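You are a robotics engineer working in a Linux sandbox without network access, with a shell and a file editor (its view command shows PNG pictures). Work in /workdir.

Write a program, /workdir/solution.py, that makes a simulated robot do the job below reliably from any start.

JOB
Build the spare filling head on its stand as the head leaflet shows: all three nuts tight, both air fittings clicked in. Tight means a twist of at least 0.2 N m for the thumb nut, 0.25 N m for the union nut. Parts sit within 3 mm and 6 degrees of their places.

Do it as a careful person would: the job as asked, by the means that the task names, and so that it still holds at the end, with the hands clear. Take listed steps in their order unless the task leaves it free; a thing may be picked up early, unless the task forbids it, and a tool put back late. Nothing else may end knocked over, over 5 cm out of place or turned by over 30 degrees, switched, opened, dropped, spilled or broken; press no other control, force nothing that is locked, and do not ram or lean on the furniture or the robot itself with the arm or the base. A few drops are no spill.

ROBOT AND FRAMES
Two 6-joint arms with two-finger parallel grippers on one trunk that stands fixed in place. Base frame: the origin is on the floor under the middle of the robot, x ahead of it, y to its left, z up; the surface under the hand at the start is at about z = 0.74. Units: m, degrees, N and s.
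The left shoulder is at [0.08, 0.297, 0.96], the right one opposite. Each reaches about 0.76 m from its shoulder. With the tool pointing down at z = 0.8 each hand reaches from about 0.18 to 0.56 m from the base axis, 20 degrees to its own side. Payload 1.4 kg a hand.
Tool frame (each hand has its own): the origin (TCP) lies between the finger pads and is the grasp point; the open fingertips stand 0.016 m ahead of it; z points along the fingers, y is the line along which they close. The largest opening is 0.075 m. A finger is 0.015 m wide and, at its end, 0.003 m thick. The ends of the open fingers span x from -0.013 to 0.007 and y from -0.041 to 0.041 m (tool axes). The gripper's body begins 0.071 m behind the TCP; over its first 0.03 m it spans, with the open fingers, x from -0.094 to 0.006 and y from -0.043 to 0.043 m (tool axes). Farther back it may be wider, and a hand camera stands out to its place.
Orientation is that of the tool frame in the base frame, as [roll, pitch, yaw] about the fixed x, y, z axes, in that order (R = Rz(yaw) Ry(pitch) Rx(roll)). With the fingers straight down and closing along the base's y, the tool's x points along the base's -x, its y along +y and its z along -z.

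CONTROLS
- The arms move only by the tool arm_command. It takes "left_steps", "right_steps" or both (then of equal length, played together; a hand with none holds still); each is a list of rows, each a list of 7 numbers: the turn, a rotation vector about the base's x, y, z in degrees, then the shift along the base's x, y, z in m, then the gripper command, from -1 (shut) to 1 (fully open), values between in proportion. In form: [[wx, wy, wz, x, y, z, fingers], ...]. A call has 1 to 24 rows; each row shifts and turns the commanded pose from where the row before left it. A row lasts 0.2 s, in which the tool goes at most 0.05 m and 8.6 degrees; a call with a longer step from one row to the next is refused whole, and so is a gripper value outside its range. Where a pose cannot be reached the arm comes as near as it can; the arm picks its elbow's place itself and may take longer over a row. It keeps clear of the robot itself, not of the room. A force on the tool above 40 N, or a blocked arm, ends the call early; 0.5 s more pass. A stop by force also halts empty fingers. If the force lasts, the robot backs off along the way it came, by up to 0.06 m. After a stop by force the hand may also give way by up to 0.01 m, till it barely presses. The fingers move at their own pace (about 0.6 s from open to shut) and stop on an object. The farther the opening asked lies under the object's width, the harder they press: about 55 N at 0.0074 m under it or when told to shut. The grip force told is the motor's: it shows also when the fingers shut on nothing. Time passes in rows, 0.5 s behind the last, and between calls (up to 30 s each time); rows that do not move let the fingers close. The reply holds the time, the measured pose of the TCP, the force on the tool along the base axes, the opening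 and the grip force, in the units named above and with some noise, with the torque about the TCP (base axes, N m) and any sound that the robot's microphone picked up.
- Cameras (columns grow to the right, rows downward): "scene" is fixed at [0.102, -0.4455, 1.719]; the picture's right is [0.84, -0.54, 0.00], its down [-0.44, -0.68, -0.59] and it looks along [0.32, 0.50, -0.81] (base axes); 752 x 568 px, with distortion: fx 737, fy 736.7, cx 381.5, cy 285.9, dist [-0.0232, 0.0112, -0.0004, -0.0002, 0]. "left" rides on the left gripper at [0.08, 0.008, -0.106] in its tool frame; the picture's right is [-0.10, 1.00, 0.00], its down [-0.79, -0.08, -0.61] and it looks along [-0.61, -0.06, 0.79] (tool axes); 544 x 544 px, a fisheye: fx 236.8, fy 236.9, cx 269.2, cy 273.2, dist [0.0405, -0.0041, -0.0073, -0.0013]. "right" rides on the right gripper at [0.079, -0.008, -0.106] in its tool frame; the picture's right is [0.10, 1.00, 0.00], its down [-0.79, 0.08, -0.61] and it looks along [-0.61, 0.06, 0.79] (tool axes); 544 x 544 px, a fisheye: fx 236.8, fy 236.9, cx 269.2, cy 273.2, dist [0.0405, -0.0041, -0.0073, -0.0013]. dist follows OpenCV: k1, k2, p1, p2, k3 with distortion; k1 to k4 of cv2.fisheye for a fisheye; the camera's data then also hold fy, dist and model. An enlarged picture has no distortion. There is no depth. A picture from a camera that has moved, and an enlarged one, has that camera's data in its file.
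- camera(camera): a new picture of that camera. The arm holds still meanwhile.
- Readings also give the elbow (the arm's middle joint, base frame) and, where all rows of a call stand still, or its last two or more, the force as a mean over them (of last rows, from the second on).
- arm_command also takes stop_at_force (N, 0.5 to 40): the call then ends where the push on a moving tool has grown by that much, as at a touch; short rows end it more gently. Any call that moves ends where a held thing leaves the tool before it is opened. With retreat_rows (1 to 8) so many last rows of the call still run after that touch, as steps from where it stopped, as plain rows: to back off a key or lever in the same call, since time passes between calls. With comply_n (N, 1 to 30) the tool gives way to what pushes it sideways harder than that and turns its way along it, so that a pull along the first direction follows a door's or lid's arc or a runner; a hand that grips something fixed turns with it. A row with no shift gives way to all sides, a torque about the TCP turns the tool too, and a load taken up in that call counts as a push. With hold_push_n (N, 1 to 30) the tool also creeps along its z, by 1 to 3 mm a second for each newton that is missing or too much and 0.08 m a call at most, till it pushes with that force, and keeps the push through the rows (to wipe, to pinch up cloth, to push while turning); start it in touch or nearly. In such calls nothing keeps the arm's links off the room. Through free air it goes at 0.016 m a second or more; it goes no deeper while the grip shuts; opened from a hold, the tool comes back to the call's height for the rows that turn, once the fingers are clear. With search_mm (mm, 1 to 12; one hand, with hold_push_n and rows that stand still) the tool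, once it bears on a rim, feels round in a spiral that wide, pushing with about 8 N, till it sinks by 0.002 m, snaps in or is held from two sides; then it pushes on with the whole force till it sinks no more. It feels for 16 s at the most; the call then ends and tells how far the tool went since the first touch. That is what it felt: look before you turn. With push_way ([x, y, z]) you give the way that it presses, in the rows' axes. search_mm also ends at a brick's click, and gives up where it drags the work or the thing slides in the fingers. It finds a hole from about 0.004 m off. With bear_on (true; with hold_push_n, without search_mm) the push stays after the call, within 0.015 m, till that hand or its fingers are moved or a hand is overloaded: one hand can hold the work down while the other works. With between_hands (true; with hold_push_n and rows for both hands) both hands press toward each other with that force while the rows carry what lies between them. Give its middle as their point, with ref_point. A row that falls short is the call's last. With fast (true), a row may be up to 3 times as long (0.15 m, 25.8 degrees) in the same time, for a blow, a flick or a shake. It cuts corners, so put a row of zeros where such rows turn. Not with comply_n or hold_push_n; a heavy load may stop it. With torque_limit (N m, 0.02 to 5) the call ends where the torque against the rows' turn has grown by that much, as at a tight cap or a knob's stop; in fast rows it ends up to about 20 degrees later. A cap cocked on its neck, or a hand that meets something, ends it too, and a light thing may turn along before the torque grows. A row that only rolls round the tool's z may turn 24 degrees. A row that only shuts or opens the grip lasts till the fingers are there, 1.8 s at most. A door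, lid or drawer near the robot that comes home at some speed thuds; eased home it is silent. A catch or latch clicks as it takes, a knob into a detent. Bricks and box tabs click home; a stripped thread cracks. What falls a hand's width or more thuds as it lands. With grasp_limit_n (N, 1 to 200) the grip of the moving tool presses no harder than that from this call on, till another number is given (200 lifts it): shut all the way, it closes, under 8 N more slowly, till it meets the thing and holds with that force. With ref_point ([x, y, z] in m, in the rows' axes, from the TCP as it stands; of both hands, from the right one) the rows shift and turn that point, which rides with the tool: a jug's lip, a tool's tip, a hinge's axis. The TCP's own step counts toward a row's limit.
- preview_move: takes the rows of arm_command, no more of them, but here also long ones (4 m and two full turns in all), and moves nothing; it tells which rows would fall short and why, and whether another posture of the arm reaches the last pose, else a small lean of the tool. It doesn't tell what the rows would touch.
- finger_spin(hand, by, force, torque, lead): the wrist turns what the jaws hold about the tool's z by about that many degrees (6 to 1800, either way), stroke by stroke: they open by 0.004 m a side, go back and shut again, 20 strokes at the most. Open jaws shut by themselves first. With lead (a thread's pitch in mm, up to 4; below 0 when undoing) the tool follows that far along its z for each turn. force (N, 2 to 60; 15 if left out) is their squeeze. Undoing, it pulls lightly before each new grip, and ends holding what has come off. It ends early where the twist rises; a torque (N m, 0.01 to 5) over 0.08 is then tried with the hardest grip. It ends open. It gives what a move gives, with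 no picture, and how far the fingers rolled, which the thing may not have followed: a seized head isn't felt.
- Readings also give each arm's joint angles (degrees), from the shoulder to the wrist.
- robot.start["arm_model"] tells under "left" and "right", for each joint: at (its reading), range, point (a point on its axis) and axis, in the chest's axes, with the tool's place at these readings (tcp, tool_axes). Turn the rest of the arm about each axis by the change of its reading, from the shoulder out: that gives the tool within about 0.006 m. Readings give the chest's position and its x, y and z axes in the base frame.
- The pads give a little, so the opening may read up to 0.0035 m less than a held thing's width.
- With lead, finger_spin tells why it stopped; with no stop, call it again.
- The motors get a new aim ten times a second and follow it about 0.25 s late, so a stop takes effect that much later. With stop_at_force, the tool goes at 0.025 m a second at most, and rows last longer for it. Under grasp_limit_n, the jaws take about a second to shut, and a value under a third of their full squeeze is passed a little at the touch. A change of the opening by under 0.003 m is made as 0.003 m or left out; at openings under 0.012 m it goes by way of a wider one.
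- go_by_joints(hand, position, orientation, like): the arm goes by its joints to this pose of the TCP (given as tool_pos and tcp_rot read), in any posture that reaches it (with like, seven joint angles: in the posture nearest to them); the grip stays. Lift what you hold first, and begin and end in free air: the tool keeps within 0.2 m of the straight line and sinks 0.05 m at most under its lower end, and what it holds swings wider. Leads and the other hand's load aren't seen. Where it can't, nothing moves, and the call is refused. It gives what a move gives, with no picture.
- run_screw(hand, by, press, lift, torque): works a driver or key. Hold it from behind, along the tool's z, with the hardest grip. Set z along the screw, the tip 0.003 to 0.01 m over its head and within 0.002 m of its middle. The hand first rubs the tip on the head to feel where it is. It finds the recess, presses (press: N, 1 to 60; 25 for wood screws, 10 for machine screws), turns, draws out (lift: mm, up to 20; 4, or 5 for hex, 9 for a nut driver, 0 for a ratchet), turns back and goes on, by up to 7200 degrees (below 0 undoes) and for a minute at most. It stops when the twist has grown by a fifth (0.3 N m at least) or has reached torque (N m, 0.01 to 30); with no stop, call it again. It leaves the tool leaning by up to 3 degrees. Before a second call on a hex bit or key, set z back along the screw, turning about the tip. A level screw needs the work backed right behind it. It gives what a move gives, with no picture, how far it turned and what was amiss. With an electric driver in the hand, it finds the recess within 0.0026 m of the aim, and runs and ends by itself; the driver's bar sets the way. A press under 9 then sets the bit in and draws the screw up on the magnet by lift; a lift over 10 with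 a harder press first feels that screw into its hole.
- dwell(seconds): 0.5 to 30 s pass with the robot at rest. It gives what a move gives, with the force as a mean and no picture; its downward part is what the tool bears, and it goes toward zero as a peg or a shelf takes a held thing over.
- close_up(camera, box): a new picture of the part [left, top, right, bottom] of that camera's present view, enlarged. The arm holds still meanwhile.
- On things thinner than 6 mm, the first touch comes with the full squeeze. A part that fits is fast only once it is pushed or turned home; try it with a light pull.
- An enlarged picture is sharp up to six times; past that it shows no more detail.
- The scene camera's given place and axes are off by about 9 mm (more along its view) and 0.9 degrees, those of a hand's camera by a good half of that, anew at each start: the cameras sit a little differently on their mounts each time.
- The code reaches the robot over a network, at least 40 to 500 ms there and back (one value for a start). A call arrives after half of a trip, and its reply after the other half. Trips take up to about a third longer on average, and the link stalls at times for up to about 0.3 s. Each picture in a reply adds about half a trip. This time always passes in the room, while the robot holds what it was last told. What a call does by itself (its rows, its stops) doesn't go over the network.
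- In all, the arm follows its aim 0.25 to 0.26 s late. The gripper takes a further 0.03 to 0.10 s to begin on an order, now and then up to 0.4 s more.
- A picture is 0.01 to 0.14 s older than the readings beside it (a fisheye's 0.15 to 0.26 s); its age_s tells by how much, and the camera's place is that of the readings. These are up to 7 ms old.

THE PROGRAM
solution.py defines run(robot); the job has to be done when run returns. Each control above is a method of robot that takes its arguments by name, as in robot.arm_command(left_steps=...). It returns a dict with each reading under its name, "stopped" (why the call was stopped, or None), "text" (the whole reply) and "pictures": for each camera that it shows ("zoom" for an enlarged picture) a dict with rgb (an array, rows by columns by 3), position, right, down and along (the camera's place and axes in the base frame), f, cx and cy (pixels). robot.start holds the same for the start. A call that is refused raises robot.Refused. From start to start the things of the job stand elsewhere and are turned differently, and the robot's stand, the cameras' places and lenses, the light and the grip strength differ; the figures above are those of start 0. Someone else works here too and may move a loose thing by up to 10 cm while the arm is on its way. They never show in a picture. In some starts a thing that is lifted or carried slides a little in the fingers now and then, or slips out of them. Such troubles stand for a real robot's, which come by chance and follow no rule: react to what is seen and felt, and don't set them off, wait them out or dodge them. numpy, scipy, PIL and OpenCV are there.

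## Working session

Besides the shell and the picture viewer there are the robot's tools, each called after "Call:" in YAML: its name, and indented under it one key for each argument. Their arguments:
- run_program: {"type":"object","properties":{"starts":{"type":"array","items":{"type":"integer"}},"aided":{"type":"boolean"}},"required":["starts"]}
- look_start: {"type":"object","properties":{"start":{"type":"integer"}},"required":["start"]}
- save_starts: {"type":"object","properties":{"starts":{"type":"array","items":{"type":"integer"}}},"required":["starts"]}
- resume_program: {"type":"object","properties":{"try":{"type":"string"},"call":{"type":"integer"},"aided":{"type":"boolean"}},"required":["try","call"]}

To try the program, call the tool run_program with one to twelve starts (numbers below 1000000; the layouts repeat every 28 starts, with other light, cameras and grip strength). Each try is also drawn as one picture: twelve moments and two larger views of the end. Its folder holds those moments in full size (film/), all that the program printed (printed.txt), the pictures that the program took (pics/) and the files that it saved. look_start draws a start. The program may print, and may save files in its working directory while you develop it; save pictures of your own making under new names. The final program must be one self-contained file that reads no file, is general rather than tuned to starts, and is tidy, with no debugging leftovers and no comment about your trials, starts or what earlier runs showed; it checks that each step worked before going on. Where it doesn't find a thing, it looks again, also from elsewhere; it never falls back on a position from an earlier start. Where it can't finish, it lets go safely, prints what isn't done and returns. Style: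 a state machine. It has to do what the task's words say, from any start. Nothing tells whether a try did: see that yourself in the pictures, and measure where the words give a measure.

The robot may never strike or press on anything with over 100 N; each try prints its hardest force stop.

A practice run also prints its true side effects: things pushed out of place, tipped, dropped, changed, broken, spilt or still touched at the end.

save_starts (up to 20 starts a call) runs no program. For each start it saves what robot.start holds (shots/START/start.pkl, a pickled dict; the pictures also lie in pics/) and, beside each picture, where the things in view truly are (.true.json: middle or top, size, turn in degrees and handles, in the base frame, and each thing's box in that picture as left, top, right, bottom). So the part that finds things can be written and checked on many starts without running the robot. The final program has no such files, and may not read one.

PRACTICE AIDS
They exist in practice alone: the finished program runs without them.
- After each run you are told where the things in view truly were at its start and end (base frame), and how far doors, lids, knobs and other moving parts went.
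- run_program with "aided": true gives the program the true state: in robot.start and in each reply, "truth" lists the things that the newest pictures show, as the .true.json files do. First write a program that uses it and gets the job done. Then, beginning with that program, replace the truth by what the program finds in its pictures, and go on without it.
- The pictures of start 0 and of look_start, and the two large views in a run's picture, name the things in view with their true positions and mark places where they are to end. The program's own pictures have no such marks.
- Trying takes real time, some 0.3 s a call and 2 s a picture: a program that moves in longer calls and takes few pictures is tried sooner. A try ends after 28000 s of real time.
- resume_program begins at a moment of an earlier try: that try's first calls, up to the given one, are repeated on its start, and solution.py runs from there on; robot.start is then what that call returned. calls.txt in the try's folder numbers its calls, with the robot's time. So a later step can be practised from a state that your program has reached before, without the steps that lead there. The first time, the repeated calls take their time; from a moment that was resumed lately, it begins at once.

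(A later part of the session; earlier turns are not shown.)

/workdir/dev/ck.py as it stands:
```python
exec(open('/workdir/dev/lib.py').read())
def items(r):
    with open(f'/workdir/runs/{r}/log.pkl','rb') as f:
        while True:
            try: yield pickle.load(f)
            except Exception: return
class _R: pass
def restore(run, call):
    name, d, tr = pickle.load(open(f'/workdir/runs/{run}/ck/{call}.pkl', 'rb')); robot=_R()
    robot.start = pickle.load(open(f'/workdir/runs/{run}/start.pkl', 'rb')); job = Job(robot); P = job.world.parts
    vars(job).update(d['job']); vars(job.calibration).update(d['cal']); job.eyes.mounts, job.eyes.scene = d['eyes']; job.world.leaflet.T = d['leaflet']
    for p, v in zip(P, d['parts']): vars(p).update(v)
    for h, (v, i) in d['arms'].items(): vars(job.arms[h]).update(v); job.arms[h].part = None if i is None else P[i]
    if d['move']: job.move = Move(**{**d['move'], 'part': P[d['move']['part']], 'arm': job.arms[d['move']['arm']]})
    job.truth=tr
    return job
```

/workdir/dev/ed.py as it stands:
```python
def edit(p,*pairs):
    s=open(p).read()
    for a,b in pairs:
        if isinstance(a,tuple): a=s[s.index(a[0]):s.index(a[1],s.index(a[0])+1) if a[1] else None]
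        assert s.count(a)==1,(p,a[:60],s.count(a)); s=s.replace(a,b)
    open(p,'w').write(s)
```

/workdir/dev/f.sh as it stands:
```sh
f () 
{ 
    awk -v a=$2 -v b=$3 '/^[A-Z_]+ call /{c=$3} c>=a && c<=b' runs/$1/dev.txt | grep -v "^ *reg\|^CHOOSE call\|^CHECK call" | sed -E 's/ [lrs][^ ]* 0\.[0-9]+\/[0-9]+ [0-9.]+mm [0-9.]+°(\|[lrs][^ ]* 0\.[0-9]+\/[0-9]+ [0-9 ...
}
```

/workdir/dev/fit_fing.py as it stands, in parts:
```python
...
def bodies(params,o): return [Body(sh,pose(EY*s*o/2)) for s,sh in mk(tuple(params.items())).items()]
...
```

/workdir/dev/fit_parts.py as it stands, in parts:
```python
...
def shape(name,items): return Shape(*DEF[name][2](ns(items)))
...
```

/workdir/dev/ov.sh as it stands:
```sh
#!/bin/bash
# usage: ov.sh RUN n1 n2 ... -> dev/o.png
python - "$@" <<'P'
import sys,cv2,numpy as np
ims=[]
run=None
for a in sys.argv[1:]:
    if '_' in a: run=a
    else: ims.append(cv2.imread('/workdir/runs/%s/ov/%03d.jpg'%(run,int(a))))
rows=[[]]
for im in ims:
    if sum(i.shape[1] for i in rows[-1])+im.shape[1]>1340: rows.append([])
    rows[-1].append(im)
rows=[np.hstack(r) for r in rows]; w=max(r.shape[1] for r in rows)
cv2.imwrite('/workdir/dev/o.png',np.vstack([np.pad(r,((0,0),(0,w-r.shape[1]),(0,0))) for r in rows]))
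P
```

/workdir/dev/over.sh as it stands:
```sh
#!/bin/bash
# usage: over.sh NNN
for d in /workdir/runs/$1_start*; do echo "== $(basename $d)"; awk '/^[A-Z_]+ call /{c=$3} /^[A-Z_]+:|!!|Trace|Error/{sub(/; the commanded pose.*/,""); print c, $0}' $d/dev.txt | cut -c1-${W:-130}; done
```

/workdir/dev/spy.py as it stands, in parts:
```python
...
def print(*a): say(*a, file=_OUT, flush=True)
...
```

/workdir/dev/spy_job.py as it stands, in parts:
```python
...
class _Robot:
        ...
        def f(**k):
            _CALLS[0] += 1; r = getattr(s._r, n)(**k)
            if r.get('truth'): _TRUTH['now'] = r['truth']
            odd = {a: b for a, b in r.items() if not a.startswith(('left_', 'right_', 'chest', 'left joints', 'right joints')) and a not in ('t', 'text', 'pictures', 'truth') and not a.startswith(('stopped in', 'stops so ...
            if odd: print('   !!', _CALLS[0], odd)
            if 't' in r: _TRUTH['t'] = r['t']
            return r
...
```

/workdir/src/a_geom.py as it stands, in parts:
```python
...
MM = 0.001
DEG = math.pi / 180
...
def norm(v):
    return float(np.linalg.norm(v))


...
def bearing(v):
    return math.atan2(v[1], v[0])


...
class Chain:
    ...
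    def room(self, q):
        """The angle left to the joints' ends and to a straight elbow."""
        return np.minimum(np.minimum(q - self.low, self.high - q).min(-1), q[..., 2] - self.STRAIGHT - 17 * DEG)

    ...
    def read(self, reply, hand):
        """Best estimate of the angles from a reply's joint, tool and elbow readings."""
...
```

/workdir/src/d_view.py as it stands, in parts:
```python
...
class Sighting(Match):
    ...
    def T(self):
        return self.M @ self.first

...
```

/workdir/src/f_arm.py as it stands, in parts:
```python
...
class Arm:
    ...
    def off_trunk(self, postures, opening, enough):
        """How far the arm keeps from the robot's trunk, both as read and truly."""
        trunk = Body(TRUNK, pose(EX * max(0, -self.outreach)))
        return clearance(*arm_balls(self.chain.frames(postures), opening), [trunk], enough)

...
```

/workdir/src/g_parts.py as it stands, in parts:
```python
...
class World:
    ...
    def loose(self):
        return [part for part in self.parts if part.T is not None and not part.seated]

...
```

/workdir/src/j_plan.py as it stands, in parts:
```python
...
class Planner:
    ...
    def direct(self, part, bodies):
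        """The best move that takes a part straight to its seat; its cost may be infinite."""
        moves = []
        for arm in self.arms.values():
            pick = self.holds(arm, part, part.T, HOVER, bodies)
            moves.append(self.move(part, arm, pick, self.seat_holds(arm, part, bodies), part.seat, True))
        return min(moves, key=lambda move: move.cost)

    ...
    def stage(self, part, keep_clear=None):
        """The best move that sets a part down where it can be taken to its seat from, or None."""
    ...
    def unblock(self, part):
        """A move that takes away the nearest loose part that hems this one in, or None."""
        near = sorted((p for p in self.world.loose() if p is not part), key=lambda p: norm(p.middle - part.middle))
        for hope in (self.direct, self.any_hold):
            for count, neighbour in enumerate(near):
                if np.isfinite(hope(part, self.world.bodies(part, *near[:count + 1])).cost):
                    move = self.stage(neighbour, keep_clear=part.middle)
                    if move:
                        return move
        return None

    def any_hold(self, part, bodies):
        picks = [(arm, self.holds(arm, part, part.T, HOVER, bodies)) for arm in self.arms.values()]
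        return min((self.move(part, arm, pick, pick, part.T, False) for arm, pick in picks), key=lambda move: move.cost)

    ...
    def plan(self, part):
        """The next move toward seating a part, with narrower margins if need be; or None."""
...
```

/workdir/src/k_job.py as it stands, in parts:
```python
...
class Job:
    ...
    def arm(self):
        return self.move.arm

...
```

```bash
cd /workdir; cat dev/lib.py dev/fake.py; cat > /tmp/a.py <<'E'
exec(open('/workdir/dev/ck.py').read())
job=restore('044_start24',187); P=job.planner; W=job.world
for p in W.parts:
    print(p.kind.name, p.seated, None if p.T is None else (p.middle/MM).round(0), None if p.T is None else p.T[:3,2].round(2))
part=W.parts[1]
print('holder',(W.holder.T[:3,3]/MM).round(), bearing(W.holder.T[:3,0])/DEG, W.holder.shape.low/MM, W.holder.shape.high/MM)
near = sorted((p for p in W.loose() if p is not part), key=lambda p: norm(p.middle - part.middle))
for d in (0,1.5,3):
    P.daring=d
    print('daring',d,'direct',P.direct(part,W.bodies(part)).cost,'any',P.any_hold(part,W.bodies(part)).cost)
    for c,n in enumerate(near[:5]):
        m=P.stage(n,keep_clear=part.middle)
        print('  ',n.kind.name,round(norm(n.middle-part.middle)/MM),P.direct(part,W.bodies(part,*near[:c+1])).cost,'anyhold of n',P.any_hold(n,W.bodies(n)).cost, None if m is None else m.cost)
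E
python /tmp/a.py
```

```text
import sys,pickle,glob,json,time,os
sys.path[:0]=['/workdir/dev']
for _f in sorted(glob.glob('/workdir/src/*.py')): exec(compile(open(_f).read(),_f,'exec'))
from plot import panel,grid
np.set_printoptions(precision=2,suppress=True,linewidth=220)
def start(s): return pickle.load(open(f'/workdir/shots/{s}/start.pkl','rb'))
def truth(s):
    seen={}
    for c in ('scene','left','right'):
        for t in json.load(open(f'/workdir/shots/{s%28}/pics/000_{c}.true.json'))['things']: seen[(t['name'],tuple(t['centre']))]=t
    return list(seen.values())
def overlay(view,bodies,scale=1,crop=None,others=None,spacing=4,size=None):
    im=view.rgb; o=np.zeros(2)
    if crop is not None:
        px=view.pixels(apply(crop.T,crop.shape.corners)); c=(px.min(0)+px.max(0))/2; r=int((px.max(0)-px.min(0)).max()/2*1.05+4)
        o=np.rint(c-r); im=cv2.warpAffine(im,np.float32([[1,0,-o[0]],[0,1,-o[1]]]),(2*r,2*r))
    if size: scale=size/im.shape[1]
    im=cv2.resize(im,None,fx=scale,fy=scale,interpolation=cv2.INTER_CUBIC)
    for k,b in enumerate(bodies):
        s=view.edges(b,bodies if others is None else others,spacing)
        if not len(s): continue
        for p in (view.draw(b.T,s)[1]-o+0.5)*scale-0.5:
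            x,y=np.rint(p).astype(int)
            if 0<=x<im.shape[1] and 0<=y<im.shape[0]: im[y,x]=[(0,255,0),(255,0,255),(0,255,255),(255,60,0)][k%4]
    return im
__import__('pathlib').Path('/workdir/dev/p.png').unlink(missing_ok=True)
def silhouette(view,bodies,im=None,step=2):
    im=(255*(view.rgb/255)**0.7).astype(np.uint8) if im is None else im
    h,w=view.rgb.shape[:2]; px=np.stack(np.meshgrid(np.arange(0,w,step),np.arange(0,h,step)),-1)
    which=cast(bodies,view.eye,view.rays(px.reshape(-1,2)))[2].reshape(px.shape[:2])
    e=(which!=np.roll(which,1,0))|(which!=np.roll(which,1,1))
    im[px[e][:,1],px[e][:,0]]=(0,255,0); return im
def stand_of(s):
    g=[t for t in truth(s) if 'gasket' in t['name']][0]['centre']; o=np.round((np.array(g[:2])+[.16,.29]-[.015,.02])/.05)*.05+[.015,.02]
    return pose([*o,.74],rot(-EZ*90*DEG))
def load(d):
    out=[]
    with open(f'/workdir/{d}/log.pkl' if not d.startswith('/') else d+'/log.pkl','rb') as f:
        while True:
            try: out.append(pickle.load(f))
            except Exception: return out
def unpack(p):
    v=View.__new__(View); v.rgb=cv2.imdecode(p['png'],1); v.lens=Lens.__new__(Lens); vars(v.lens).update(p['lens']); v.told,v.T,v.camera,v.screens=p['told'],p['T'],p['camera'],[]
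    return v
def unpack_all(item):
    vs=[unpack(p) for p in item[1]]
    for v in vs:
        for h,(q,o,F) in item[2].items(): v.screens+=arm_bodies(F,o,h!=v.camera)
    return vs
cv2.setNumThreads(1)
from lib import *
def true_pose(kind,t,W):
    R=rot(EZ*t['yaw']*DEG)@rot(EY*t['tilt']*DEG)
    return W@pose(np.array(t['centre'])-R@kind.shape.middle,R)
class FakeRobot:
    def __init__(s,n): s.start=start(n)
def setup(s):
    robot=FakeRobot(s); W=inv(stand_of(s)); cal=Calibration({h:Chain(robot.start,h) for h in HANDS},W)
    off=float(os.environ.get('OFF',0)); cal.base=W@pose(EX*off*4.4*MM)
    for h in HANDS: cal.offsets[h][3]=off*DEG
    arms={h:Arm(robot,h,cal) for h in HANDS}; world=World(); Tr=truth(s)
    for a in arms.values(): a.q=a.park
    arms['left'].mate,arms['right'].mate=arms['right'],arms['left']
    B={0:(-73,147,-2.5),1:(-25,115,0),2:(-74,159,-2),3:(-4,164,-4),4:(-9,156,2),5:(-48,119,4),6:(-39,171,-11),7:(42,162,3),8:(16,166,-13),9:(-55,161,-8),10:(58,166,0),11:(62,165,14),12:(-25,145,-2),13:(51,144,-3),14:(-8,143,9),15:(-1,142,-2),16:(-35,173,-8),17:(-9,157,-9),18:(79,123,-3),19:(-26,144,8)}[s]
    world.leaflet.T=hinge(2,B[2]*DEG,(B[0]*MM,B[1]*MM,0))
    for p in world.parts:
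        t=next((t for t in Tr if t['name']==p.kind.name),None)
        if t: Tr.remove(t); p.T=true_pose(p.kind,t,W)
    return robot,cal,arms,world
buffer False [-114.   -0.   84.] [0. 0. 1.]
buffer False [-303. -186.    6.] [0. 0. 1.]
drip dish False [460. -82.   9.] [0. 0. 1.]
carrier plate False [  -3. -189.    8.] [0. 0. 1.]
thumb nut False [-94. -86.  10.] [0. 0. 1.]
thumb nut False [ 361. -110.   10.] [0. 0. 1.]
valve body False [169. -64.  39.] [0. 0. 1.]
nozzle liner False [-339.  169.   51.] [0. 0. 1.]
valve stem False [-391.  -47.   49.] [0. 0. 1.]
valve gasket False [ 290. -161.   10.] [0. 0. 1.]
valve spring False [390. 108.  13.] [0. 0. 1.]
air cylinder False [ 182. -212.   24.] [0. 0. 1.]
union nut False [310.  78.  17.] [0. 0. 1.]
photo eye False [-161.   -1.   23.] [0. 0. 1.]
cap gripper False [-39.  69.  40.] [0. 0. 1.]
black air fitting False [-18. -43.  15.] [-0.08  1.   -0.02]
blue air fitting False [-276. -186.    8.] [ 0.71  0.7  -0.02]
holder [-260.  -50.    0.] 0.0 [ -65. -120.    0.] [ 65. 120.  22.]
daring 0 direct inf any inf
   blue air fitting 27 2.9452450889229835 anyhold of n inf None
   valve stem 170 2.9452450889229835 anyhold of n 0.004989857369220973 0.5588635170522659
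   thumb nut 231 2.9452450889229835 anyhold of n 0.11514661571390078 0.34448871854301233
   photo eye 234 2.9452450889229835 anyhold of n 0.35855342375741733 0.7400084037728657
   buffer 276 2.9452450889229835 anyhold of n 0.34727150171747806 1.074271616978777
daring 1.5 direct 9.65067068643778 any 15.831962954835824
   blue air fitting 27 2.9452450889229835 anyhold of n 20.07283222375692 14.85531266808926
   valve stem 170 2.9452450889229835 anyhold of n 0.004989857369220973 0.5588635170522659
   thumb nut 231 2.9452450889229835 anyhold of n 0.11514661571390078 0.34448871854301233
   photo eye 234 2.9452450889229835 anyhold of n 0.35855342375741733 0.7400084037728657
   buffer 276 2.9452450889229835 anyhold of n 0.34727150171747806 1.074271616978777
daring 3 direct 9.65067068643778 any 15.831962954835824
   blue air fitting 27 2.9452450889229835 anyhold of n 20.07283222375692 14.85531266808926
   valve stem 170 2.9452450889229835 anyhold of n 0.004989857369220973 0.5588635170522659
   thumb nut 231 2.9452450889229835 anyhold of n 0.11514661571390078 0.34448871854301233
   photo eye 234 2.9452450889229835 anyhold of n 0.35855342375741733 0.7400084037728657
   buffer 276 2.9452450889229835 anyhold of n 0.34727150171747806 1.074271616978777
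```

```bash
cd /workdir; cat dev/ed.py; python - <<'E'
exec(open('/workdir/dev/ed.py').read())
edit('/workdir/src/j_plan.py',(('''        for hope in (self.direct, self.any_hold):
            for count, neighbour in enumerate(near):
                if np.isfinite(hope(part, self.world.bodies(part, *near[:count + 1])).cost):
                    move = self.stage(neighbour, keep_clear=part.middle)
                    if move:
                        return move
        return None
'''),'''        for hope in (self.direct, self.any_hold):
            gone = [part]
            for neighbour in near if np.isinf(hope(part, self.world.bodies(part)).cost) else ():
                if np.isinf(hope(part, self.world.bodies(*gone, neighbour)).cost):
                    gone.append(neighbour)
                elif move := self.stage(neighbour, keep_clear=part.middle):
                    return move
        return None
'''))
E
cat > /tmp/a.py <<'E'
exec(open('/workdir/dev/ck.py').read())
job=restore('044_start24',187); P=job.planner; W=job.world
W.parts[0].seated=W.parts[0].done=True
t=time.time(); m=P.plan(W.parts[1]); print(m.part.kind.name,m.final,m.cost,m.arm.hand,m.opening,m.tight,(m.part.T@m.grip).round(2),time.time()-t)
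E
python /tmp/a.py
```

```text
def edit(p,*pairs):
    s=open(p).read()
    for a,b in pairs:
        if isinstance(a,tuple): a=s[s.index(a[0]):s.index(a[1],s.index(a[0])+1) if a[1] else None]
        assert s.count(a)==1,(p,a[:60],s.count(a)); s=s.replace(a,b)
    open(p,'w').write(s)
buffer False 8.624956495317289 left 0.027999999999999997 True [[ 0.17 -0.98 -0.1  -0.3 ]
 [-0.85 -0.19  0.49 -0.19]
 [-0.5   0.   -0.87  0.02]
 [ 0.    0.    0.    1.  ]] 15.803529977798462
```

```bash
cd /workdir; dev/over.sh 044; . dev/f.sh; f 044_start22 93 345 240
```

```text
== 044_start20
1241    !! 1242 {'heard': 'snap'}
1310    !! 1316 {'heard': 'snap'}
== 044_start21
96 REACH: the buffer has been moved
1103 REACH: the cap gripper is not where it seemed to be
1163 REACH: the cap gripper is not where it seemed to be
1313    !! 1340 {'heard': 'snap'}
1416    !! 1417 {'heard': 'snap'}
== 044_start22
135    !! 138 {'right hand out of reach, approached as far as the arm can': "row 19 (row 19: the arm would meet the robot's body; 
135 REACH: the right arm fell short
216 INSERT: the buffer has missed its seat
269 CHECK: the buffer is not seen in its place
328    !! 329 {'stopped': 'stopped in row 15 (right hand): the force on the tool passed its limit at 40 N (the readings are from a
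328 REACH: the right arm stopped in row 15 (right hand): the force on the tool passed its limit at 40 N (the readings are from aft
392 GRASP: the fingers are 0 mm apart on the buffer
483    !! 484 {'stopped': 'stopped in row 8 (right hand): the force on the tool passed its limit at 46 N (the readings are from af
483 CARRY: the right arm stopped in row 8 (right hand): the force on the tool passed its limit at 46 N (the readings are from afte
486    !! 487 {'stopped': 'stopped in row 7 (right hand): the force on the tool passed its limit at 50 N (the readings are from af
486 CARRY: the right arm stopped in row 7 (right hand): the force on the tool passed its limit at 50 N (the readings are from afte
489    !! 490 {'stopped': 'stopped in row 6 (right hand): the force on the tool passed its limit at 51 N (the readings are from af
489 CARRY: the right arm stopped in row 6 (right hand): the force on the tool passed its limit at 51 N (the readings are from afte
492    !! 493 {'stopped': 'stopped in row 6 (right hand): the held thing left the tool
492 CARRY: the right arm stopped in row 6 (right hand): the held thing left the tool
647    !! 651 {'stopped': 'stopped in row 13 (right hand): the held thing left the tool
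647 CARRY: the right arm stopped in row 13 (right hand): the held thing left the tool
656 CHECK: the drip dish is 13.2 mm and 1 degrees off
1242 CHECK: the valve gasket is 4.8 mm and 11 degrees off
1315    !! 1321 {'stopped': 'stopped in row 8 (right hand): the held thing left the tool
1315 GRASP: the right arm stopped in row 8 (right hand): the held thing left the tool
1586    !! 1592 {'stopped': 'stopped in row 6 (left hand): the held thing left the tool
1586 GRASP: the left arm stopped in row 6 (left hand): the held thing left the tool
1666 INSERT: the cap gripper has missed its seat
1699 CARRY: no free way for the left arm
1701 CARRY: no free way for the left arm
1701 CARRY: no free way for the left arm
1804 SEEK: the cap gripper is not on the bench
1888    !! 1889 {'heard': 'snap'}
1916    !! 1927 {'stopped': 'stopped in row 8 (left hand): the held thing left the tool
1916 GRASP: the left arm stopped in row 8 (left hand): the held thing left the tool
2036    !! 2041 {'heard': 'snap'}
== 044_start23
237 REACH: the nozzle liner has been moved
1292    !! 1293 {'heard': 'snap'}
1354    !! 1355 {'heard': 'snap'}
== 044_start24
93 REACH: the nozzle liner has been moved
194    !! 203 {'stopped': 'stopped in row 7 (left hand): the held thing left the tool
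194 GRASP: the left arm stopped in row 7 (left hand): the held thing left the tool
309    !! 310 {'stopped': 'stopped in row 8 (left hand): the held thing left the tool
309 CARRY: the left arm stopped in row 8 (left hand): the held thing left the tool
== 044_start25
190 REACH: the drip dish has been moved
509 REACH: the nozzle liner has been moved
901 CHECK: the valve gasket is 5.0 mm and 10 degrees off
1226 CARRY: no free way for the right arm
1226 CARRY: no free way for the right arm
1322    !! 1323 {'heard': 'snap'}
1391    !! 1392 {'heard': 'snap'}
== 044_start26
486 REACH: the black air fitting has been moved
1202    !! 1203 {'heard': 'snap'}
1225 REACH: the blue air fitting has been moved
1309    !! 1310 {'heard': 'snap'}
== 044_start27
1183    !! 1184 {'heard': 'snap'}
1220    !! 1221 {'heard': 'snap'}
REACH call 97 t 124.9 cpu 47 buffer left final cost 0.6 tilt 20
  eye_on #1 True sup 0.80 1.14/198 [ 0.04  0.89 -0.66] [ 0.35 -0.04  0.01] 
GRASP call 101 t 158.7 cpu 48
   settle left True [-0.17 -0.03 -3.02] -> [ 0.17 -0.23 -0.69] [-0.31  0.28 -0.07] 4.0s
  eye_on #2 True sup 0.79 1.14/174 [-0.02 -0.4   0.39] [0.02 0.06 0.  ] 
   settle left True [ 0.16 -0.63 -0.3 ] -> [ 0.16 -0.63 -0.3 ] [-0.29  0.33 -0.07] 0.0s
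   fingers [ 0 11] 20.6 9.1
CARRY call 110 t 171.1 cpu 49
INSERT call 111 t 174.5 cpu 49
  measure #3 sup 0.51 0.76/267 moved [ 0.55 -0.23 -0.2 ] [-0.86 -0.64  0.08] off [-0.43 -5.35 37.02] [-2.81  0.52 -0.  ] 
   settle left True [0.91 6.48 3.83] -> [-0.06 -0.02  0.31] [ 0.08 -0.01 -0.07] 5.0s
  measure #4 sup 0.53 0.76/290 moved [ 0.88 -1.65  0.97] [-0.44 -0.29 -0.01] off [ 1.45 -0.54 41.51] [-0.52 -0.28 -0.  ] 
   settle left True [-0.99  1.61 -0.65] -> [ 0.24 -0.43 -0.92] [-0.   -0.17  0.02] 2.0s
  measure #5 sup 0.56 0.79/284 moved [-0.02  0.11  0.14] [ 0.13 -0.06 -0.02] off [ 0.21  1.63 41.93] [0.13 0.11 0.  ] 
   press [1] [0.] F [-2.3, 0.8, 4.4] off [-0.07 -0.27 34.49] [-0.83  0.46  0.  ] 
   press [3] [0.6] F [-3.1, 0.1, 0.7] off [-0.43 -2.17 24.08] [-2.13  0.59 -0.  ] 
   press [2] [0.] F [0.3, 0.0, 6.3] off [ 1.62 -2.02 -1.  ] [-0.29  0.15 -0.  ] 
RELEASE call 129 t 197.4 cpu 52
   fingers [0.03] 33.3 0.0
  checked #6 buffer sup 0.62 0.96/256 off [-0.33  0.93 -0.51] [-1.67  0.5  -0.  ] 
REACH call 135 t 201.3 cpu 53 buffer right final cost 0.5 tilt 30
   !! 138 {'right hand out of reach, approached as far as the arm can': "row 19 (row 19: the arm would meet the robot's body; short by 0.004 m and 0.0 degrees)"}
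REACH: the right arm fell short
RECOVER call 140 t 217.2 cpu 53
SURVEY call 143 t 233.3 cpu 54
  found 9 plate 88 [31, -161, 8] | liner 97 [-343, 120, 51] | dish 88 [358, 175, 9] | cylinder 72 [312, 67, 24] | gasket 94 [290, -160, 10] | eye 71 [-274, -203, 24] | nut 93 [-173, -87, 10] | nut 90 [226, -119, 10] | body 47 [401, -182, 39
REACH call 196 t 272.0 cpu 74 buffer right final cost 2.0 tilt 45
  eye_on #7 True sup 0.79 1.16/223 [-1.32 -0.56  1.01] [0.07 0.47 0.07] 
GRASP call 203 t 300.5 cpu 75
   settle right True [ 1.14 -0.49 -4.57] -> [-0.85 -0.32  1.12] [-0.14 -0.19  0.11] 3.8s
  eye_on #8 True sup 0.80 1.11/223 [-0.92 -1.72  0.42] [-0.57  0.62  0.  ] 
   settle right True [-1.73 -1.99  1.54] -> [-0.42  0.3  -0.23] [ 0.27 -0.14 -0.14] 4.1s
   fingers [ 0 11] 20.6 8.6
CARRY call 215 t 316.5 cpu 75
INSERT call 216 t 322.0 cpu 75
  measure #9 sup 0.68 0.92/174 moved [-0.91 -2.41  2.59] [ 0.07 -0.95  0.03] off [-5.65 -4.18 48.41] [-0.05 -0.9   0.  ] 
   settle right True [-0.18 -0.72 -3.12] -> [ 0.27  0.06 -0.59] [ 0.21  0.04 -0.03] 1.0s
  measure #10 sup 0.66 0.94/165 moved [ 0.75  0.63 -0.2 ] [-0.73  1.69 -0.01] off [-0.19  1.45 41.27] [-0.94  1.65 -0.  ] 
   press [1] [0.] F [-4.4, -1.6, 3.7] off [ 0.   -0.53 33.09] [-1.88  1.27 -0.  ] 
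   press [2] [0.] F [-5.7, -3.2, 14.8] off [-7.93  6.18 19.03] [ 2.7   1.94 -0.  ] 
   press [5] [0.6] F [-8.6, -2.9, 13.0] off [-5.84  7.77 16.92] [ 2.29  2.21 -0.  ] 
   press [8] [1.6] F [-3.8, -2.7, 15.3] off [-9.13  6.05 14.51] [ 2.41  1.69 -0.  ] 
INSERT: the buffer has missed its seat
RECOVER call 229 t 348.2 cpu 76
CARRY call 229 t 348.2 cpu 76
INSERT call 230 t 350.7 cpu 76
  measure #11 sup 0.44 0.47/173 moved [-0.79  5.69  5.59] [-6.78 -6.96 -0.06] off [-0.31  4.72 52.18] [-6.82 -7.05 -0.  ] 
   settle right True [-0.32  0.2   0.09] -> [-0.32  0.2   0.09] [ 0.07  0.13 -0.08] 0.0s
  measure #12 sup 0.44 0.61/178 moved [ 3.92 -9.43 -0.34] [-0.3   0.34  0.02] off [ 3.73 -8.75 40.47] [-0.36  0.21 -0.  ] 
   settle right True [-0.72  0.05 -1.73] -> [ 0.19 -0.29 -1.89] [ 0.11 -0.2  -0.11] 6.9s
  measure #13 sup 0.53 0.86/119 moved [ 2.42 -5.33  0.17] [ 1.25 -1.62 -0.01] off [ 1.87 -3.84 42.91] [ 1.14 -1.42  0.  ] 
   settle right True [-2.38  4.88 -2.05] -> [ 0.2  -0.28 -1.52] [-0.4  -0.06 -0.19] 4.2s
  measure #14 sup 0.49 0.57/152 moved [ 3.67 -3.84  0.13] [-0.45  0.9   0.01] off [ 2.87 -2.57 42.51] [-0.05  0.96 -0.  ] 
   settle right True [-3.36  3.62 -1.65] -> [-0.17 -0.32 -1.42] [-0.23 -0.09 -0.15] 7.5s
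  measure #15 sup 0.55 0.59/168 moved [ 0.05 -1.05  0.17] [ 0.12 -0.31 -0.  ] off [-0.25  0.32 42.45] [ 0.34 -0.21  0.  ] 
   settle right True [-0.26  0.71 -1.59] -> [ 0.1  -0.38 -0.72] [-0.49  0.02  0.1 ] 1.6s
  measure #16 sup 0.48 0.50/170 moved [-0.49 -0.28  0.36] [-0.72  3.03  0.02] off [-1.41  1.06 41.95] [-0.22  3.    0.  ] 
   press [1] [0.] F [-1.4, -0.4, 1.8] off [-0.47 -2.29 28.86] [-1.8   2.32 -0.  ] 
   press [2] [0.] F [2.4, -0.4, 3.8] off [-3.19  3.79  3.62] [1.64 0.65 0.  ] 
   press [5] [0.6] F [1.7, 2.0, -0.9] off [-0.45  5.12  4.59] [ 0.62  0.49 -0.  ] 
   press [8] [1.6] F [5.3, 1.5, 4.8] off [-3.44  1.78 -2.79] [ 0.88  0.21 -0.  ] 
RELEASE call 266 t 394.8 cpu 80
   fingers [0.03] 33.3 0.0
  checked #17 buffer sup 0.00 0.00/0 NOT SEEN
CHECK: the buffer is not seen in its place
RECOVER call 271 t 399.1 cpu 81
SURVEY call 274 t 412.7 cpu 81
  found 9 plate 87 [31, -161, 8] | liner 97 [-343, 120, 51] | dish 91 [358, 175, 9] | cylinder 76 [312, 67, 24] | gasket 89 [289, -160, 10] | eye 71 [-274, -203, 24] | nut 92 [-173, -87, 10] | nut 91 [226, -119, 10] | body 48 [401, -182, 39
REACH call 328 t 461.1 cpu 118 buffer right stage [195. -46.  11.] cost 3.2 tilt 0
   !! 329 {'stopped': 'stopped in row 15 (right hand): the force on the tool passed its limit at 40 N (the readings are from after the stop); the commanded pose is now the measured one'}
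REACH: the right arm stopped in row 15 (right hand): the force on the tool passed its limit at 40 N (the readings are from after the stop); the commanded pose is now the measured one
RECOVER call 331 t 494.2 cpu 118
SURVEY call 334 t 507.5 cpu 118
  found 9 plate 87 [31, -161, 8] | liner 97 [-343, 120, 51] | dish 89 [358, 175, 9] | cylinder 75 [312, 67, 24] | gasket 91 [289, -160, 10] | eye 71 [-274, -203, 24] | nut 92 [-172, -87, 10] | nut 92 [226, -119, 10] | body 50 [400, -182, 39
```

```bash
cd /workdir; dev/ov.sh 044_start22 9 10 11 12 15 16 17; cat > /tmp/a.py <<'E'
exec(open('/workdir/dev/ck.py').read())
import os
for c in sorted(int(f[:-4]) for f in os.listdir('/workdir/runs/044_start22/ck')):
    if c in (135,140,196,215,216,229,230,266,328,331,392,483,486,489,492):
        job=restore('044_start22',c); a=job.arms['right']
        print(c,(a.q/DEG).round(1),(a.T[:3,3]/MM).round(),'room %.1f'%(a.room(a.q)/DEG),'off',(job.calibration.offsets['right']/DEG).round(1),'trunk',a.off_trunk(a.q[None],a.opening,.1)/MM)
print(a.chain.low/DEG,a.chain.high/DEG, a.foot)
E
python /tmp/a.py; sed -n 130,142p runs/044_start22/calls.txt | cut -c1-300
```

```text
135 [ 72.8   2.1  37.5  -1.8 -19.   16. ] [ -48. -226.  178.] room 47.5 off [-2.2 -0.3  0.8  4.1  1.1 -0.2] trunk [22.94]
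140 [ 72.1  60.6 -33.2  28.7   4.5  -9.9] [-224. -212.   52.] room 17.4 off [-2.2 -0.3  0.8  4.1  1.1 -0.2] trunk [11.31]
196 [-11.5   7.5   3.5  51.5  -0.8   0.2] [392. -37. 251.] room 30.0 off [-2.3 -0.2  0.7  4.2  1.2 -0.2] trunk [100.]
215 [ 65.3  62.1 -29.8  25.3  38.  -50.6] [-226. -212.   43.] room 21.6 off [-2.3 -0.3  0.8  4.2  1.1 -0.1] trunk [15.13]
216 [28.4 12.1 32.7 -5.2  1.8 -2.6] [115. -10. 142.] room 52.3 off [-2.3 -0.3  0.8  4.2  1.1 -0.1] trunk [97.78]
229 [ 28.   17.3  36.9 -18.5   2.4  -4.5] [111.   3. 114.] room 48.1 off [-2.3 -0.4  0.8  4.2  1.  -0.1] trunk [95.22]
230 [28.  12.4 33.  -6.   0.7 -3.1] [119.  -6. 141.] room 52.0 off [-2.3 -0.4  0.8  4.2  1.  -0.1] trunk [97.65]
266 [ 28.1  23.4  42.1 -35.9   0.8  -2.7] [109.  13.  89.] room 42.9 off [-2.3 -0.6  1.1  4.   1.1 -0.1] trunk [90.05]
328 [-11.5   7.3   3.9  51.3  -0.9   0.1] [393. -37. 250.] room 30.4 off [-2.4 -0.6  1.   4.1  1.1 -0.1] trunk [100.]
331 [ 23.6  57.5 -38.2  67.   -0.8  13.7] [135.  20.  93.] room 11.3 off [-2.4 -0.6  1.   4.1  1.1 -0.1] trunk [93.18]
392 [ 23.4  56.4 -35.5  64.9  -0.6  13.6] [136.  19.  90.] room 14.0 off [-2.4 -0.6  1.   4.1  1.1 -0.1] trunk [92.8]
483 [  42.1   47.1   12.    17.2  -33.7 -103.9] [131.  19.  31.] room 14.1 off [-2.4 -0.8  1.1  3.9  1.  -0. ] trunk [90.72]
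486 [  41.5   39.4   15.1   19.5  -26.  -105.2] [124.   9.  56.] room 12.8 off [-2.4 -0.8  1.1  3.9  1.  -0. ] trunk [90.11]
489 [  41.3   33.8   20.    16.2  -22.4 -106.4] [120.   3.  72.] room 11.6 off [-2.4 -0.8  1.1  3.9  1.  -0. ] trunk [90.46]
492 [  41.5   29.2   27.2    7.3  -21.6 -106.7] [119.  -2.  81.] room 11.3 off [-2.4 -0.8  1.1  3.9  1.  -0. ] trunk [91.24]
[-148.  -88.  -88.  -88.  -88. -118.] [173. 118.  85.  88.  88. 118.] [ 0.32 -0.38  0.  ]
130 198.1 s arm_command
131 199.1 s arm_command
132 201.3 s arm_command
133 201.3 s close_up
134 201.5 s close_up
135 201.7 s close_up
136 207.1 s arm_command
137 211.1 s arm_command
138 215.6 s arm_command
139 216.4 s go_by_joints
140 217.2 s go_by_joints
141 222.7 s arm_command
142 228.2 s arm_command
```

View /workdir/dev/o.png

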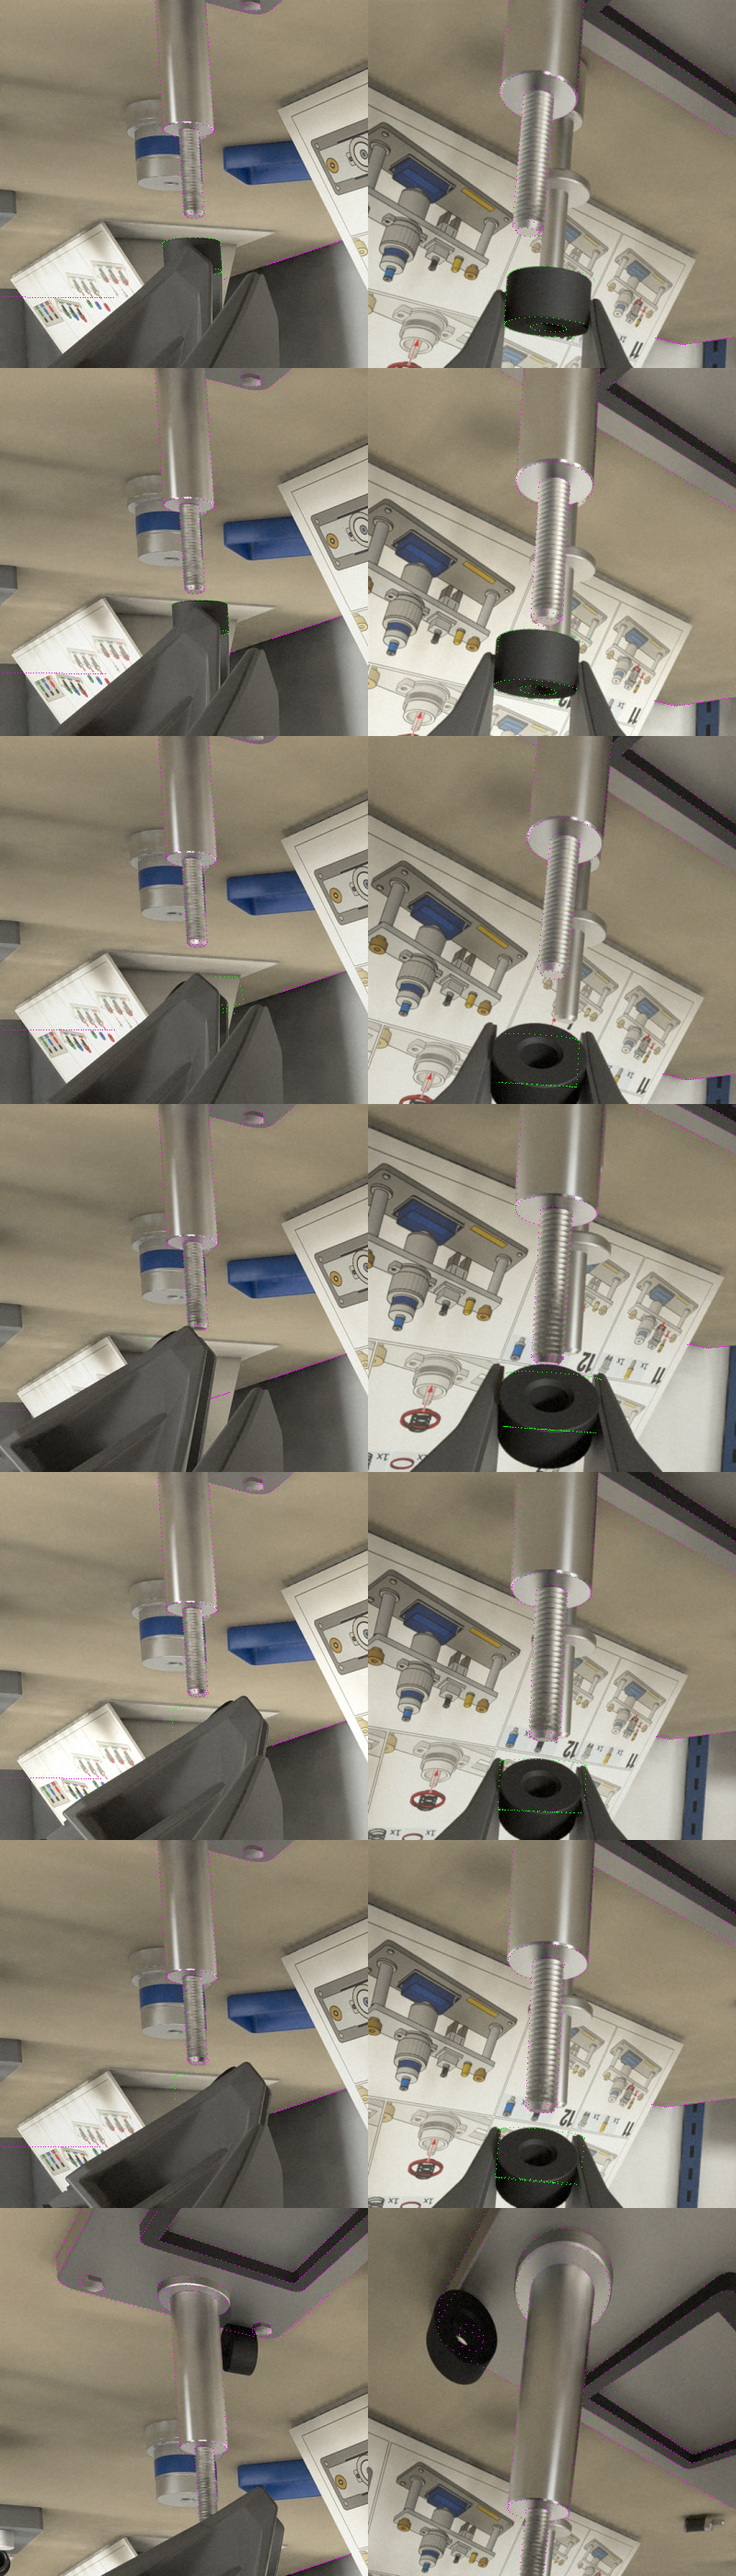

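```bash
cd /workdir; . dev/f.sh; f 044_start22 385 500 330; echo ......; f 044_start22 1650 1860 240
```

```text
REACH call 388 t 555.9 cpu 154 buffer right stage [195. -46.  11.] cost 5.3 tilt 0
  eye_on #18 True sup 0.75 1.12/223 [-0.64  3.11 -5.39] [ 0.31  0.07 -2.08] 
GRASP call 392 t 587.0 cpu 154
   settle right False [ -0.3   10.61 -61.9 ] -> [ -2.58  10.34 -67.47] [ 0.33 -1.19  0.76] 20.7s
  eye_on #19 True sup 0.72 1.08/202 [0.48 0.92 2.25] [-0.14 -0.02 -0.29] 
   settle right False [ -2.11  11.26 -65.22] -> [ -2.    10.58 -65.05] [ 0.46 -1.33  0.78] 19.6s
   fingers [ 0 11] 0.0 25.3
GRASP: the fingers are 0 mm apart on the buffer
RECOVER call 412 t 635.0 cpu 155
   fingers [0.04] 39.9 0.1
SURVEY call 416 t 648.6 cpu 155
  found 9 plate 87 [31, -161, 8] | liner 98 [-343, 120, 51] | dish 89 [359, 175, 9] | cylinder 73 [312, 67, 24] | gasket 91 [289, -160, 10] | eye 71 [-274, -203, 24] | nut 92 [-172, -87, 10] | nut 92 [226, -119, 10] | body 50 [400, -182, 39] | stem 61 [58, 72, 49] | gripper 58 [-375, -199, 40] | nut 64 [381, -65, 17] | spring 58
REACH call 470 t 695.7 cpu 180 buffer right final cost 8.1 tilt 55
  eye_on #20 True sup 0.98 1.34/130 [ 0.61 -1.68 -0.19] [-0.26 -0.03  0.1 ] 
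GRASP call 475 t 721.1 cpu 181
   settle right True [ 0.43 -0.59 -3.26] -> [0.07 0.23 0.26] [-0.06 -0.58 -0.58] 2.8s
  eye_on #21 True sup 0.97 1.34/222 [-0.03 -0.06  1.11] [ 0.4   0.05 -0.08] 
   settle right True [0.04 0.17 1.34] -> [-0.8  -0.68  0.35] [-0.16 -0.37 -0.4 ] 1.1s
   fingers [ 0 11] 18.5 11.8
CARRY call 483 t 734.8 cpu 181
   !! 484 {'stopped': 'stopped in row 8 (right hand): the force on the tool passed its limit at 46 N (the readings are from after the stop); the commanded pose is now the measured one'}
CARRY: the right arm stopped in row 8 (right hand): the force on the tool passed its limit at 46 N (the readings are from after the stop); the commanded pose is now the measured one
RECOVER call 486 t 738.7 cpu 181
CARRY call 486 t 738.7 cpu 181
   !! 487 {'stopped': 'stopped in row 7 (right hand): the force on the tool passed its limit at 50 N (the readings are from after the stop); the commanded pose is now the measured one'}
CARRY: the right arm stopped in row 7 (right hand): the force on the tool passed its limit at 50 N (the readings are from after the stop); the commanded pose is now the measured one
RECOVER call 489 t 743.0 cpu 182
CARRY call 489 t 743.0 cpu 182
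   !! 490 {'stopped': 'stopped in row 6 (right hand): the force on the tool passed its limit at 51 N (the readings are from after the stop); the commanded pose is now the measured one'}
CARRY: the right arm stopped in row 6 (right hand): the force on the tool passed its limit at 51 N (the readings are from after the stop); the commanded pose is now the measured one
RECOVER call 492 t 746.5 cpu 182
CARRY call 492 t 746.5 cpu 182
   !! 493 {'stopped': 'stopped in row 6 (right hand): the held thing left the tool; the commanded pose is now the measured one'}
CARRY: the right arm stopped in row 6 (right hand): the held thing left the tool; the commanded pose is now the measured one
RECOVER call 495 t 750.9 cpu 182
   fingers [0.05] 48.3 0.0
SURVEY call 499 t 767.8 cpu 182
  found 9 plate 88 [31, -161, 8] | liner 100 [-343, 120, 51] | dish 88 [359, 175, 9] | cylinder 75 [312, 67, 24] | gasket 90 [290, -160, 10] | eye 72 [-274, -203, 24] | nut 93 [-172, -87, 10] | nut 92 [226, -119, 10] | body 49 [400, -182, 39] | stem 61 [58, 72, 49] | gripper 59 [-375, -199, 40] | nut 62 [381, -65, 17] | spring 6
......
REACH call 1652 t 2653.0 cpu 411 cap gripper left final cost 2.0 tilt 20
  eye_on #127 True sup 0.57 0.67/393 [-0.88 -3.02 -0.46] [-1.08  0.37 -0.51] 
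GRASP call 1657 t 2669.2 cpu 413
   settle left True [ 1.72  0.1  -2.08] -> [-0.39  0.49 -0.04] [0.46 0.46 0.09] 1.0s
  eye_on #128 True sup 0.61 0.65/384 [-0.23  0.41  0.22] [ 0.12  0.21 -0.22] 
   settle left True [-0.5   0.83  0.18] -> [0.14 0.86 0.12] [ 0.63  0.47 -0.1 ] 1.3s
   fingers [  0 200] 31.5 56.9
CARRY call 1664 t 2679.8 cpu 413
INSERT call 1666 t 2687.2 cpu 413
  measure #129 sup 0.44 0.59/1204 moved [ 0.1   0.91 -5.32] [ 2.34 -0.34 -0.27] off [-1.66  2.44 57.06] [ 1.74 -0.    0.58] 
   settle left True [ 2.09  1.12 -1.46] -> [0.1  0.37 1.  ] [ 0.14 -0.02  0.02] 2.9s
  measure #130 sup 0.47 0.65/1226 moved [ 0.93 -0.23  0.61] [ 0.15  0.02 -0.15] off [ 1.5   0.59 62.74] [ 0.01  0.04 -0.18] 
   settle left True [-0.85  0.45  0.41] -> [ 0.17 -0.22  0.31] [-0.22 -0.38  0.12] 3.5s
  measure #131 sup 0.46 0.62/1207 moved [-0.32  0.27  0.07] [-0.12 -0.15 -0.09] off [ 0.26  1.44 62.91] [ 0.09  0.23 -0.21] 
   press [1] [0.] F [-0.4, 0.4, 0.4] off [-0.63 -0.88 53.61] [-0.9   0.82 -0.24] 
   settle left False [-0.12  0.94  4.83] -> [-0.12  0.94  4.83] [ 0.6  -0.16 -0.28] 0.0s
  measure #132 sup 0.51 0.65/958 moved [ 0.11 -0.33 -0.43] [-0.    0.11  0.18] off [ 0.15 -1.27 36.04] [-0.61  0.27  0.46] 
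   settle left True [0.28 0.89 1.65] -> [-0.07  0.62  1.46] [ 0.36 -0.21  0.03] 1.9s
  measure #133 sup 0.52 0.66/985 moved [ 0.02 -0.02 -0.2 ] [-0.1  -0.06 -0.2 ] off [ 0.12 -0.72 39.64] [-0.46  0.15 -0.23] 
   press [1] [0.] F [-4.9, 2.8, 1.4] off [-0.4  -2.32 34.29] [-1.06  0.41 -0.26] 
   press [3] [0.6] F [-6.3, 4.0, 2.0] off [ 0.28 -2.29 34.29] [-1.23  0.5  -0.42] 
   press [5] [1.6] F [4.7, -2.0, 8.1] off [-0.83 -0.31 33.1 ] [-1.21  0.14 -0.1 ] 
   press [2] [0.] F [1.6, 0.0, 6.8] off [ 3.42  9.25 26.03] [ 3.3  -0.79 -0.32] 
   press [5] [0.6] F [-8.3, 2.8, 12.0] off [ 0.96  9.01 20.92] [ 2.34 -0.78 -0.67] 
   press [8] [1.6] F [-3.9, 2.1, 16.4] off [ 3.91  6.77 20.4 ] [ 2.35 -0.59 -1.08] 
INSERT: the cap gripper has missed its seat
RECOVER call 1699 t 2741.3 cpu 423
CARRY call 1699 t 2741.3 cpu 423
CARRY: no free way for the left arm
RECOVER call 1701 t 2748.9 cpu 424
CARRY call 1701 t 2748.9 cpu 424
CARRY: no free way for the left arm
RECOVER call 1701 t 2748.9 cpu 424
CARRY call 1701 t 2748.9 cpu 424
CARRY: no free way for the left arm
RECOVER call 1701 t 2748.9 cpu 424
   fingers [0.05] 49.5 0.0
SURVEY call 1705 t 2766.7 cpu 424
  found 9 fitting 58 [-341, -39, 8][0.45, 0.89, -0.02] | fitting 48 [-125, 86, 7][0.34, 0.94, -0.02] MISSING ['cap gripper']
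  found 17  MISSING ['cap gripper']
SEEK call 1804 t 2877.8 cpu 470
SEEK: the cap gripper is not on the bench
  checked #134 cap gripper sup 0.43 0.54/787 off [ 0.64  0.27 -0.01] [ 0.25  0.02 -0.06] 
REACH call 1809 t 2897.8 cpu 478 black air fitting left stage [ 106. -105.    7.] cost 4.0 tilt 19
  eye_on #135 True sup 0.65 0.86/281 [ 0.59  2.1  -2.55] [ 1.24 -0.39  2.22] 
GRASP call 1813 t 2909.8 cpu 479
   settle left True [-0.26 -0.97 -3.09] -> [-0.16 -0.17 -1.34] [-0.24 -0.12 -0.02] 6.9s
  eye_on #136 True sup 0.75 0.94/267 [ 0.69  0.87 -0.18] [-0.15  0.05 -0.03] 
   settle left False [ 0.53  0.7  -1.53] -> [ 0.39  0.31 -1.34] [-0.89  0.25 -0.07] 8.1s
   fingers [  0 200] 11.7 57.5
CARRY call 1833 t 2932.3 cpu 479
SET_DOWN call 1837 t 2948.1 cpu 480
  eye_on #137 True sup 0.65 0.90/202 [-0.23 -0.5   0.25] [-0.04  0.16  0.22] 
   press [1.5] [] F [-1.9, 0.4, 7.1] off [ 141.46 -102.9  -106.14] [-45.2   78.58   0.  ] 
RELEASE call 1839 t 2950.9 cpu 480
   fingers [0.02] 23.6 0.0
REACH call 1842 t 2954.8 cpu 481 black air fitting right final cost 2.5 tilt 55
  eye_on #138 True sup 0.54 0.84/296 [-4.03 -4.96 -8.71] [-0.63  1.09  0.15] 
GRASP call 1849 t 2973.3 cpu 483
   settle right False [ 0.84 -2.63 -8.31] -> [ 0.64 -2.28 -8.93] [ 0.06 -1.02  0.45] 12.9s
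  eye_on blind
   settle right False [ 0.64 -2.28 -8.93] -> [ 0.43 -2.1  -8.81] [ 0.13 -0.89  0.41] 11.1s
   fingers [  0 200] 11.9 56.9
```

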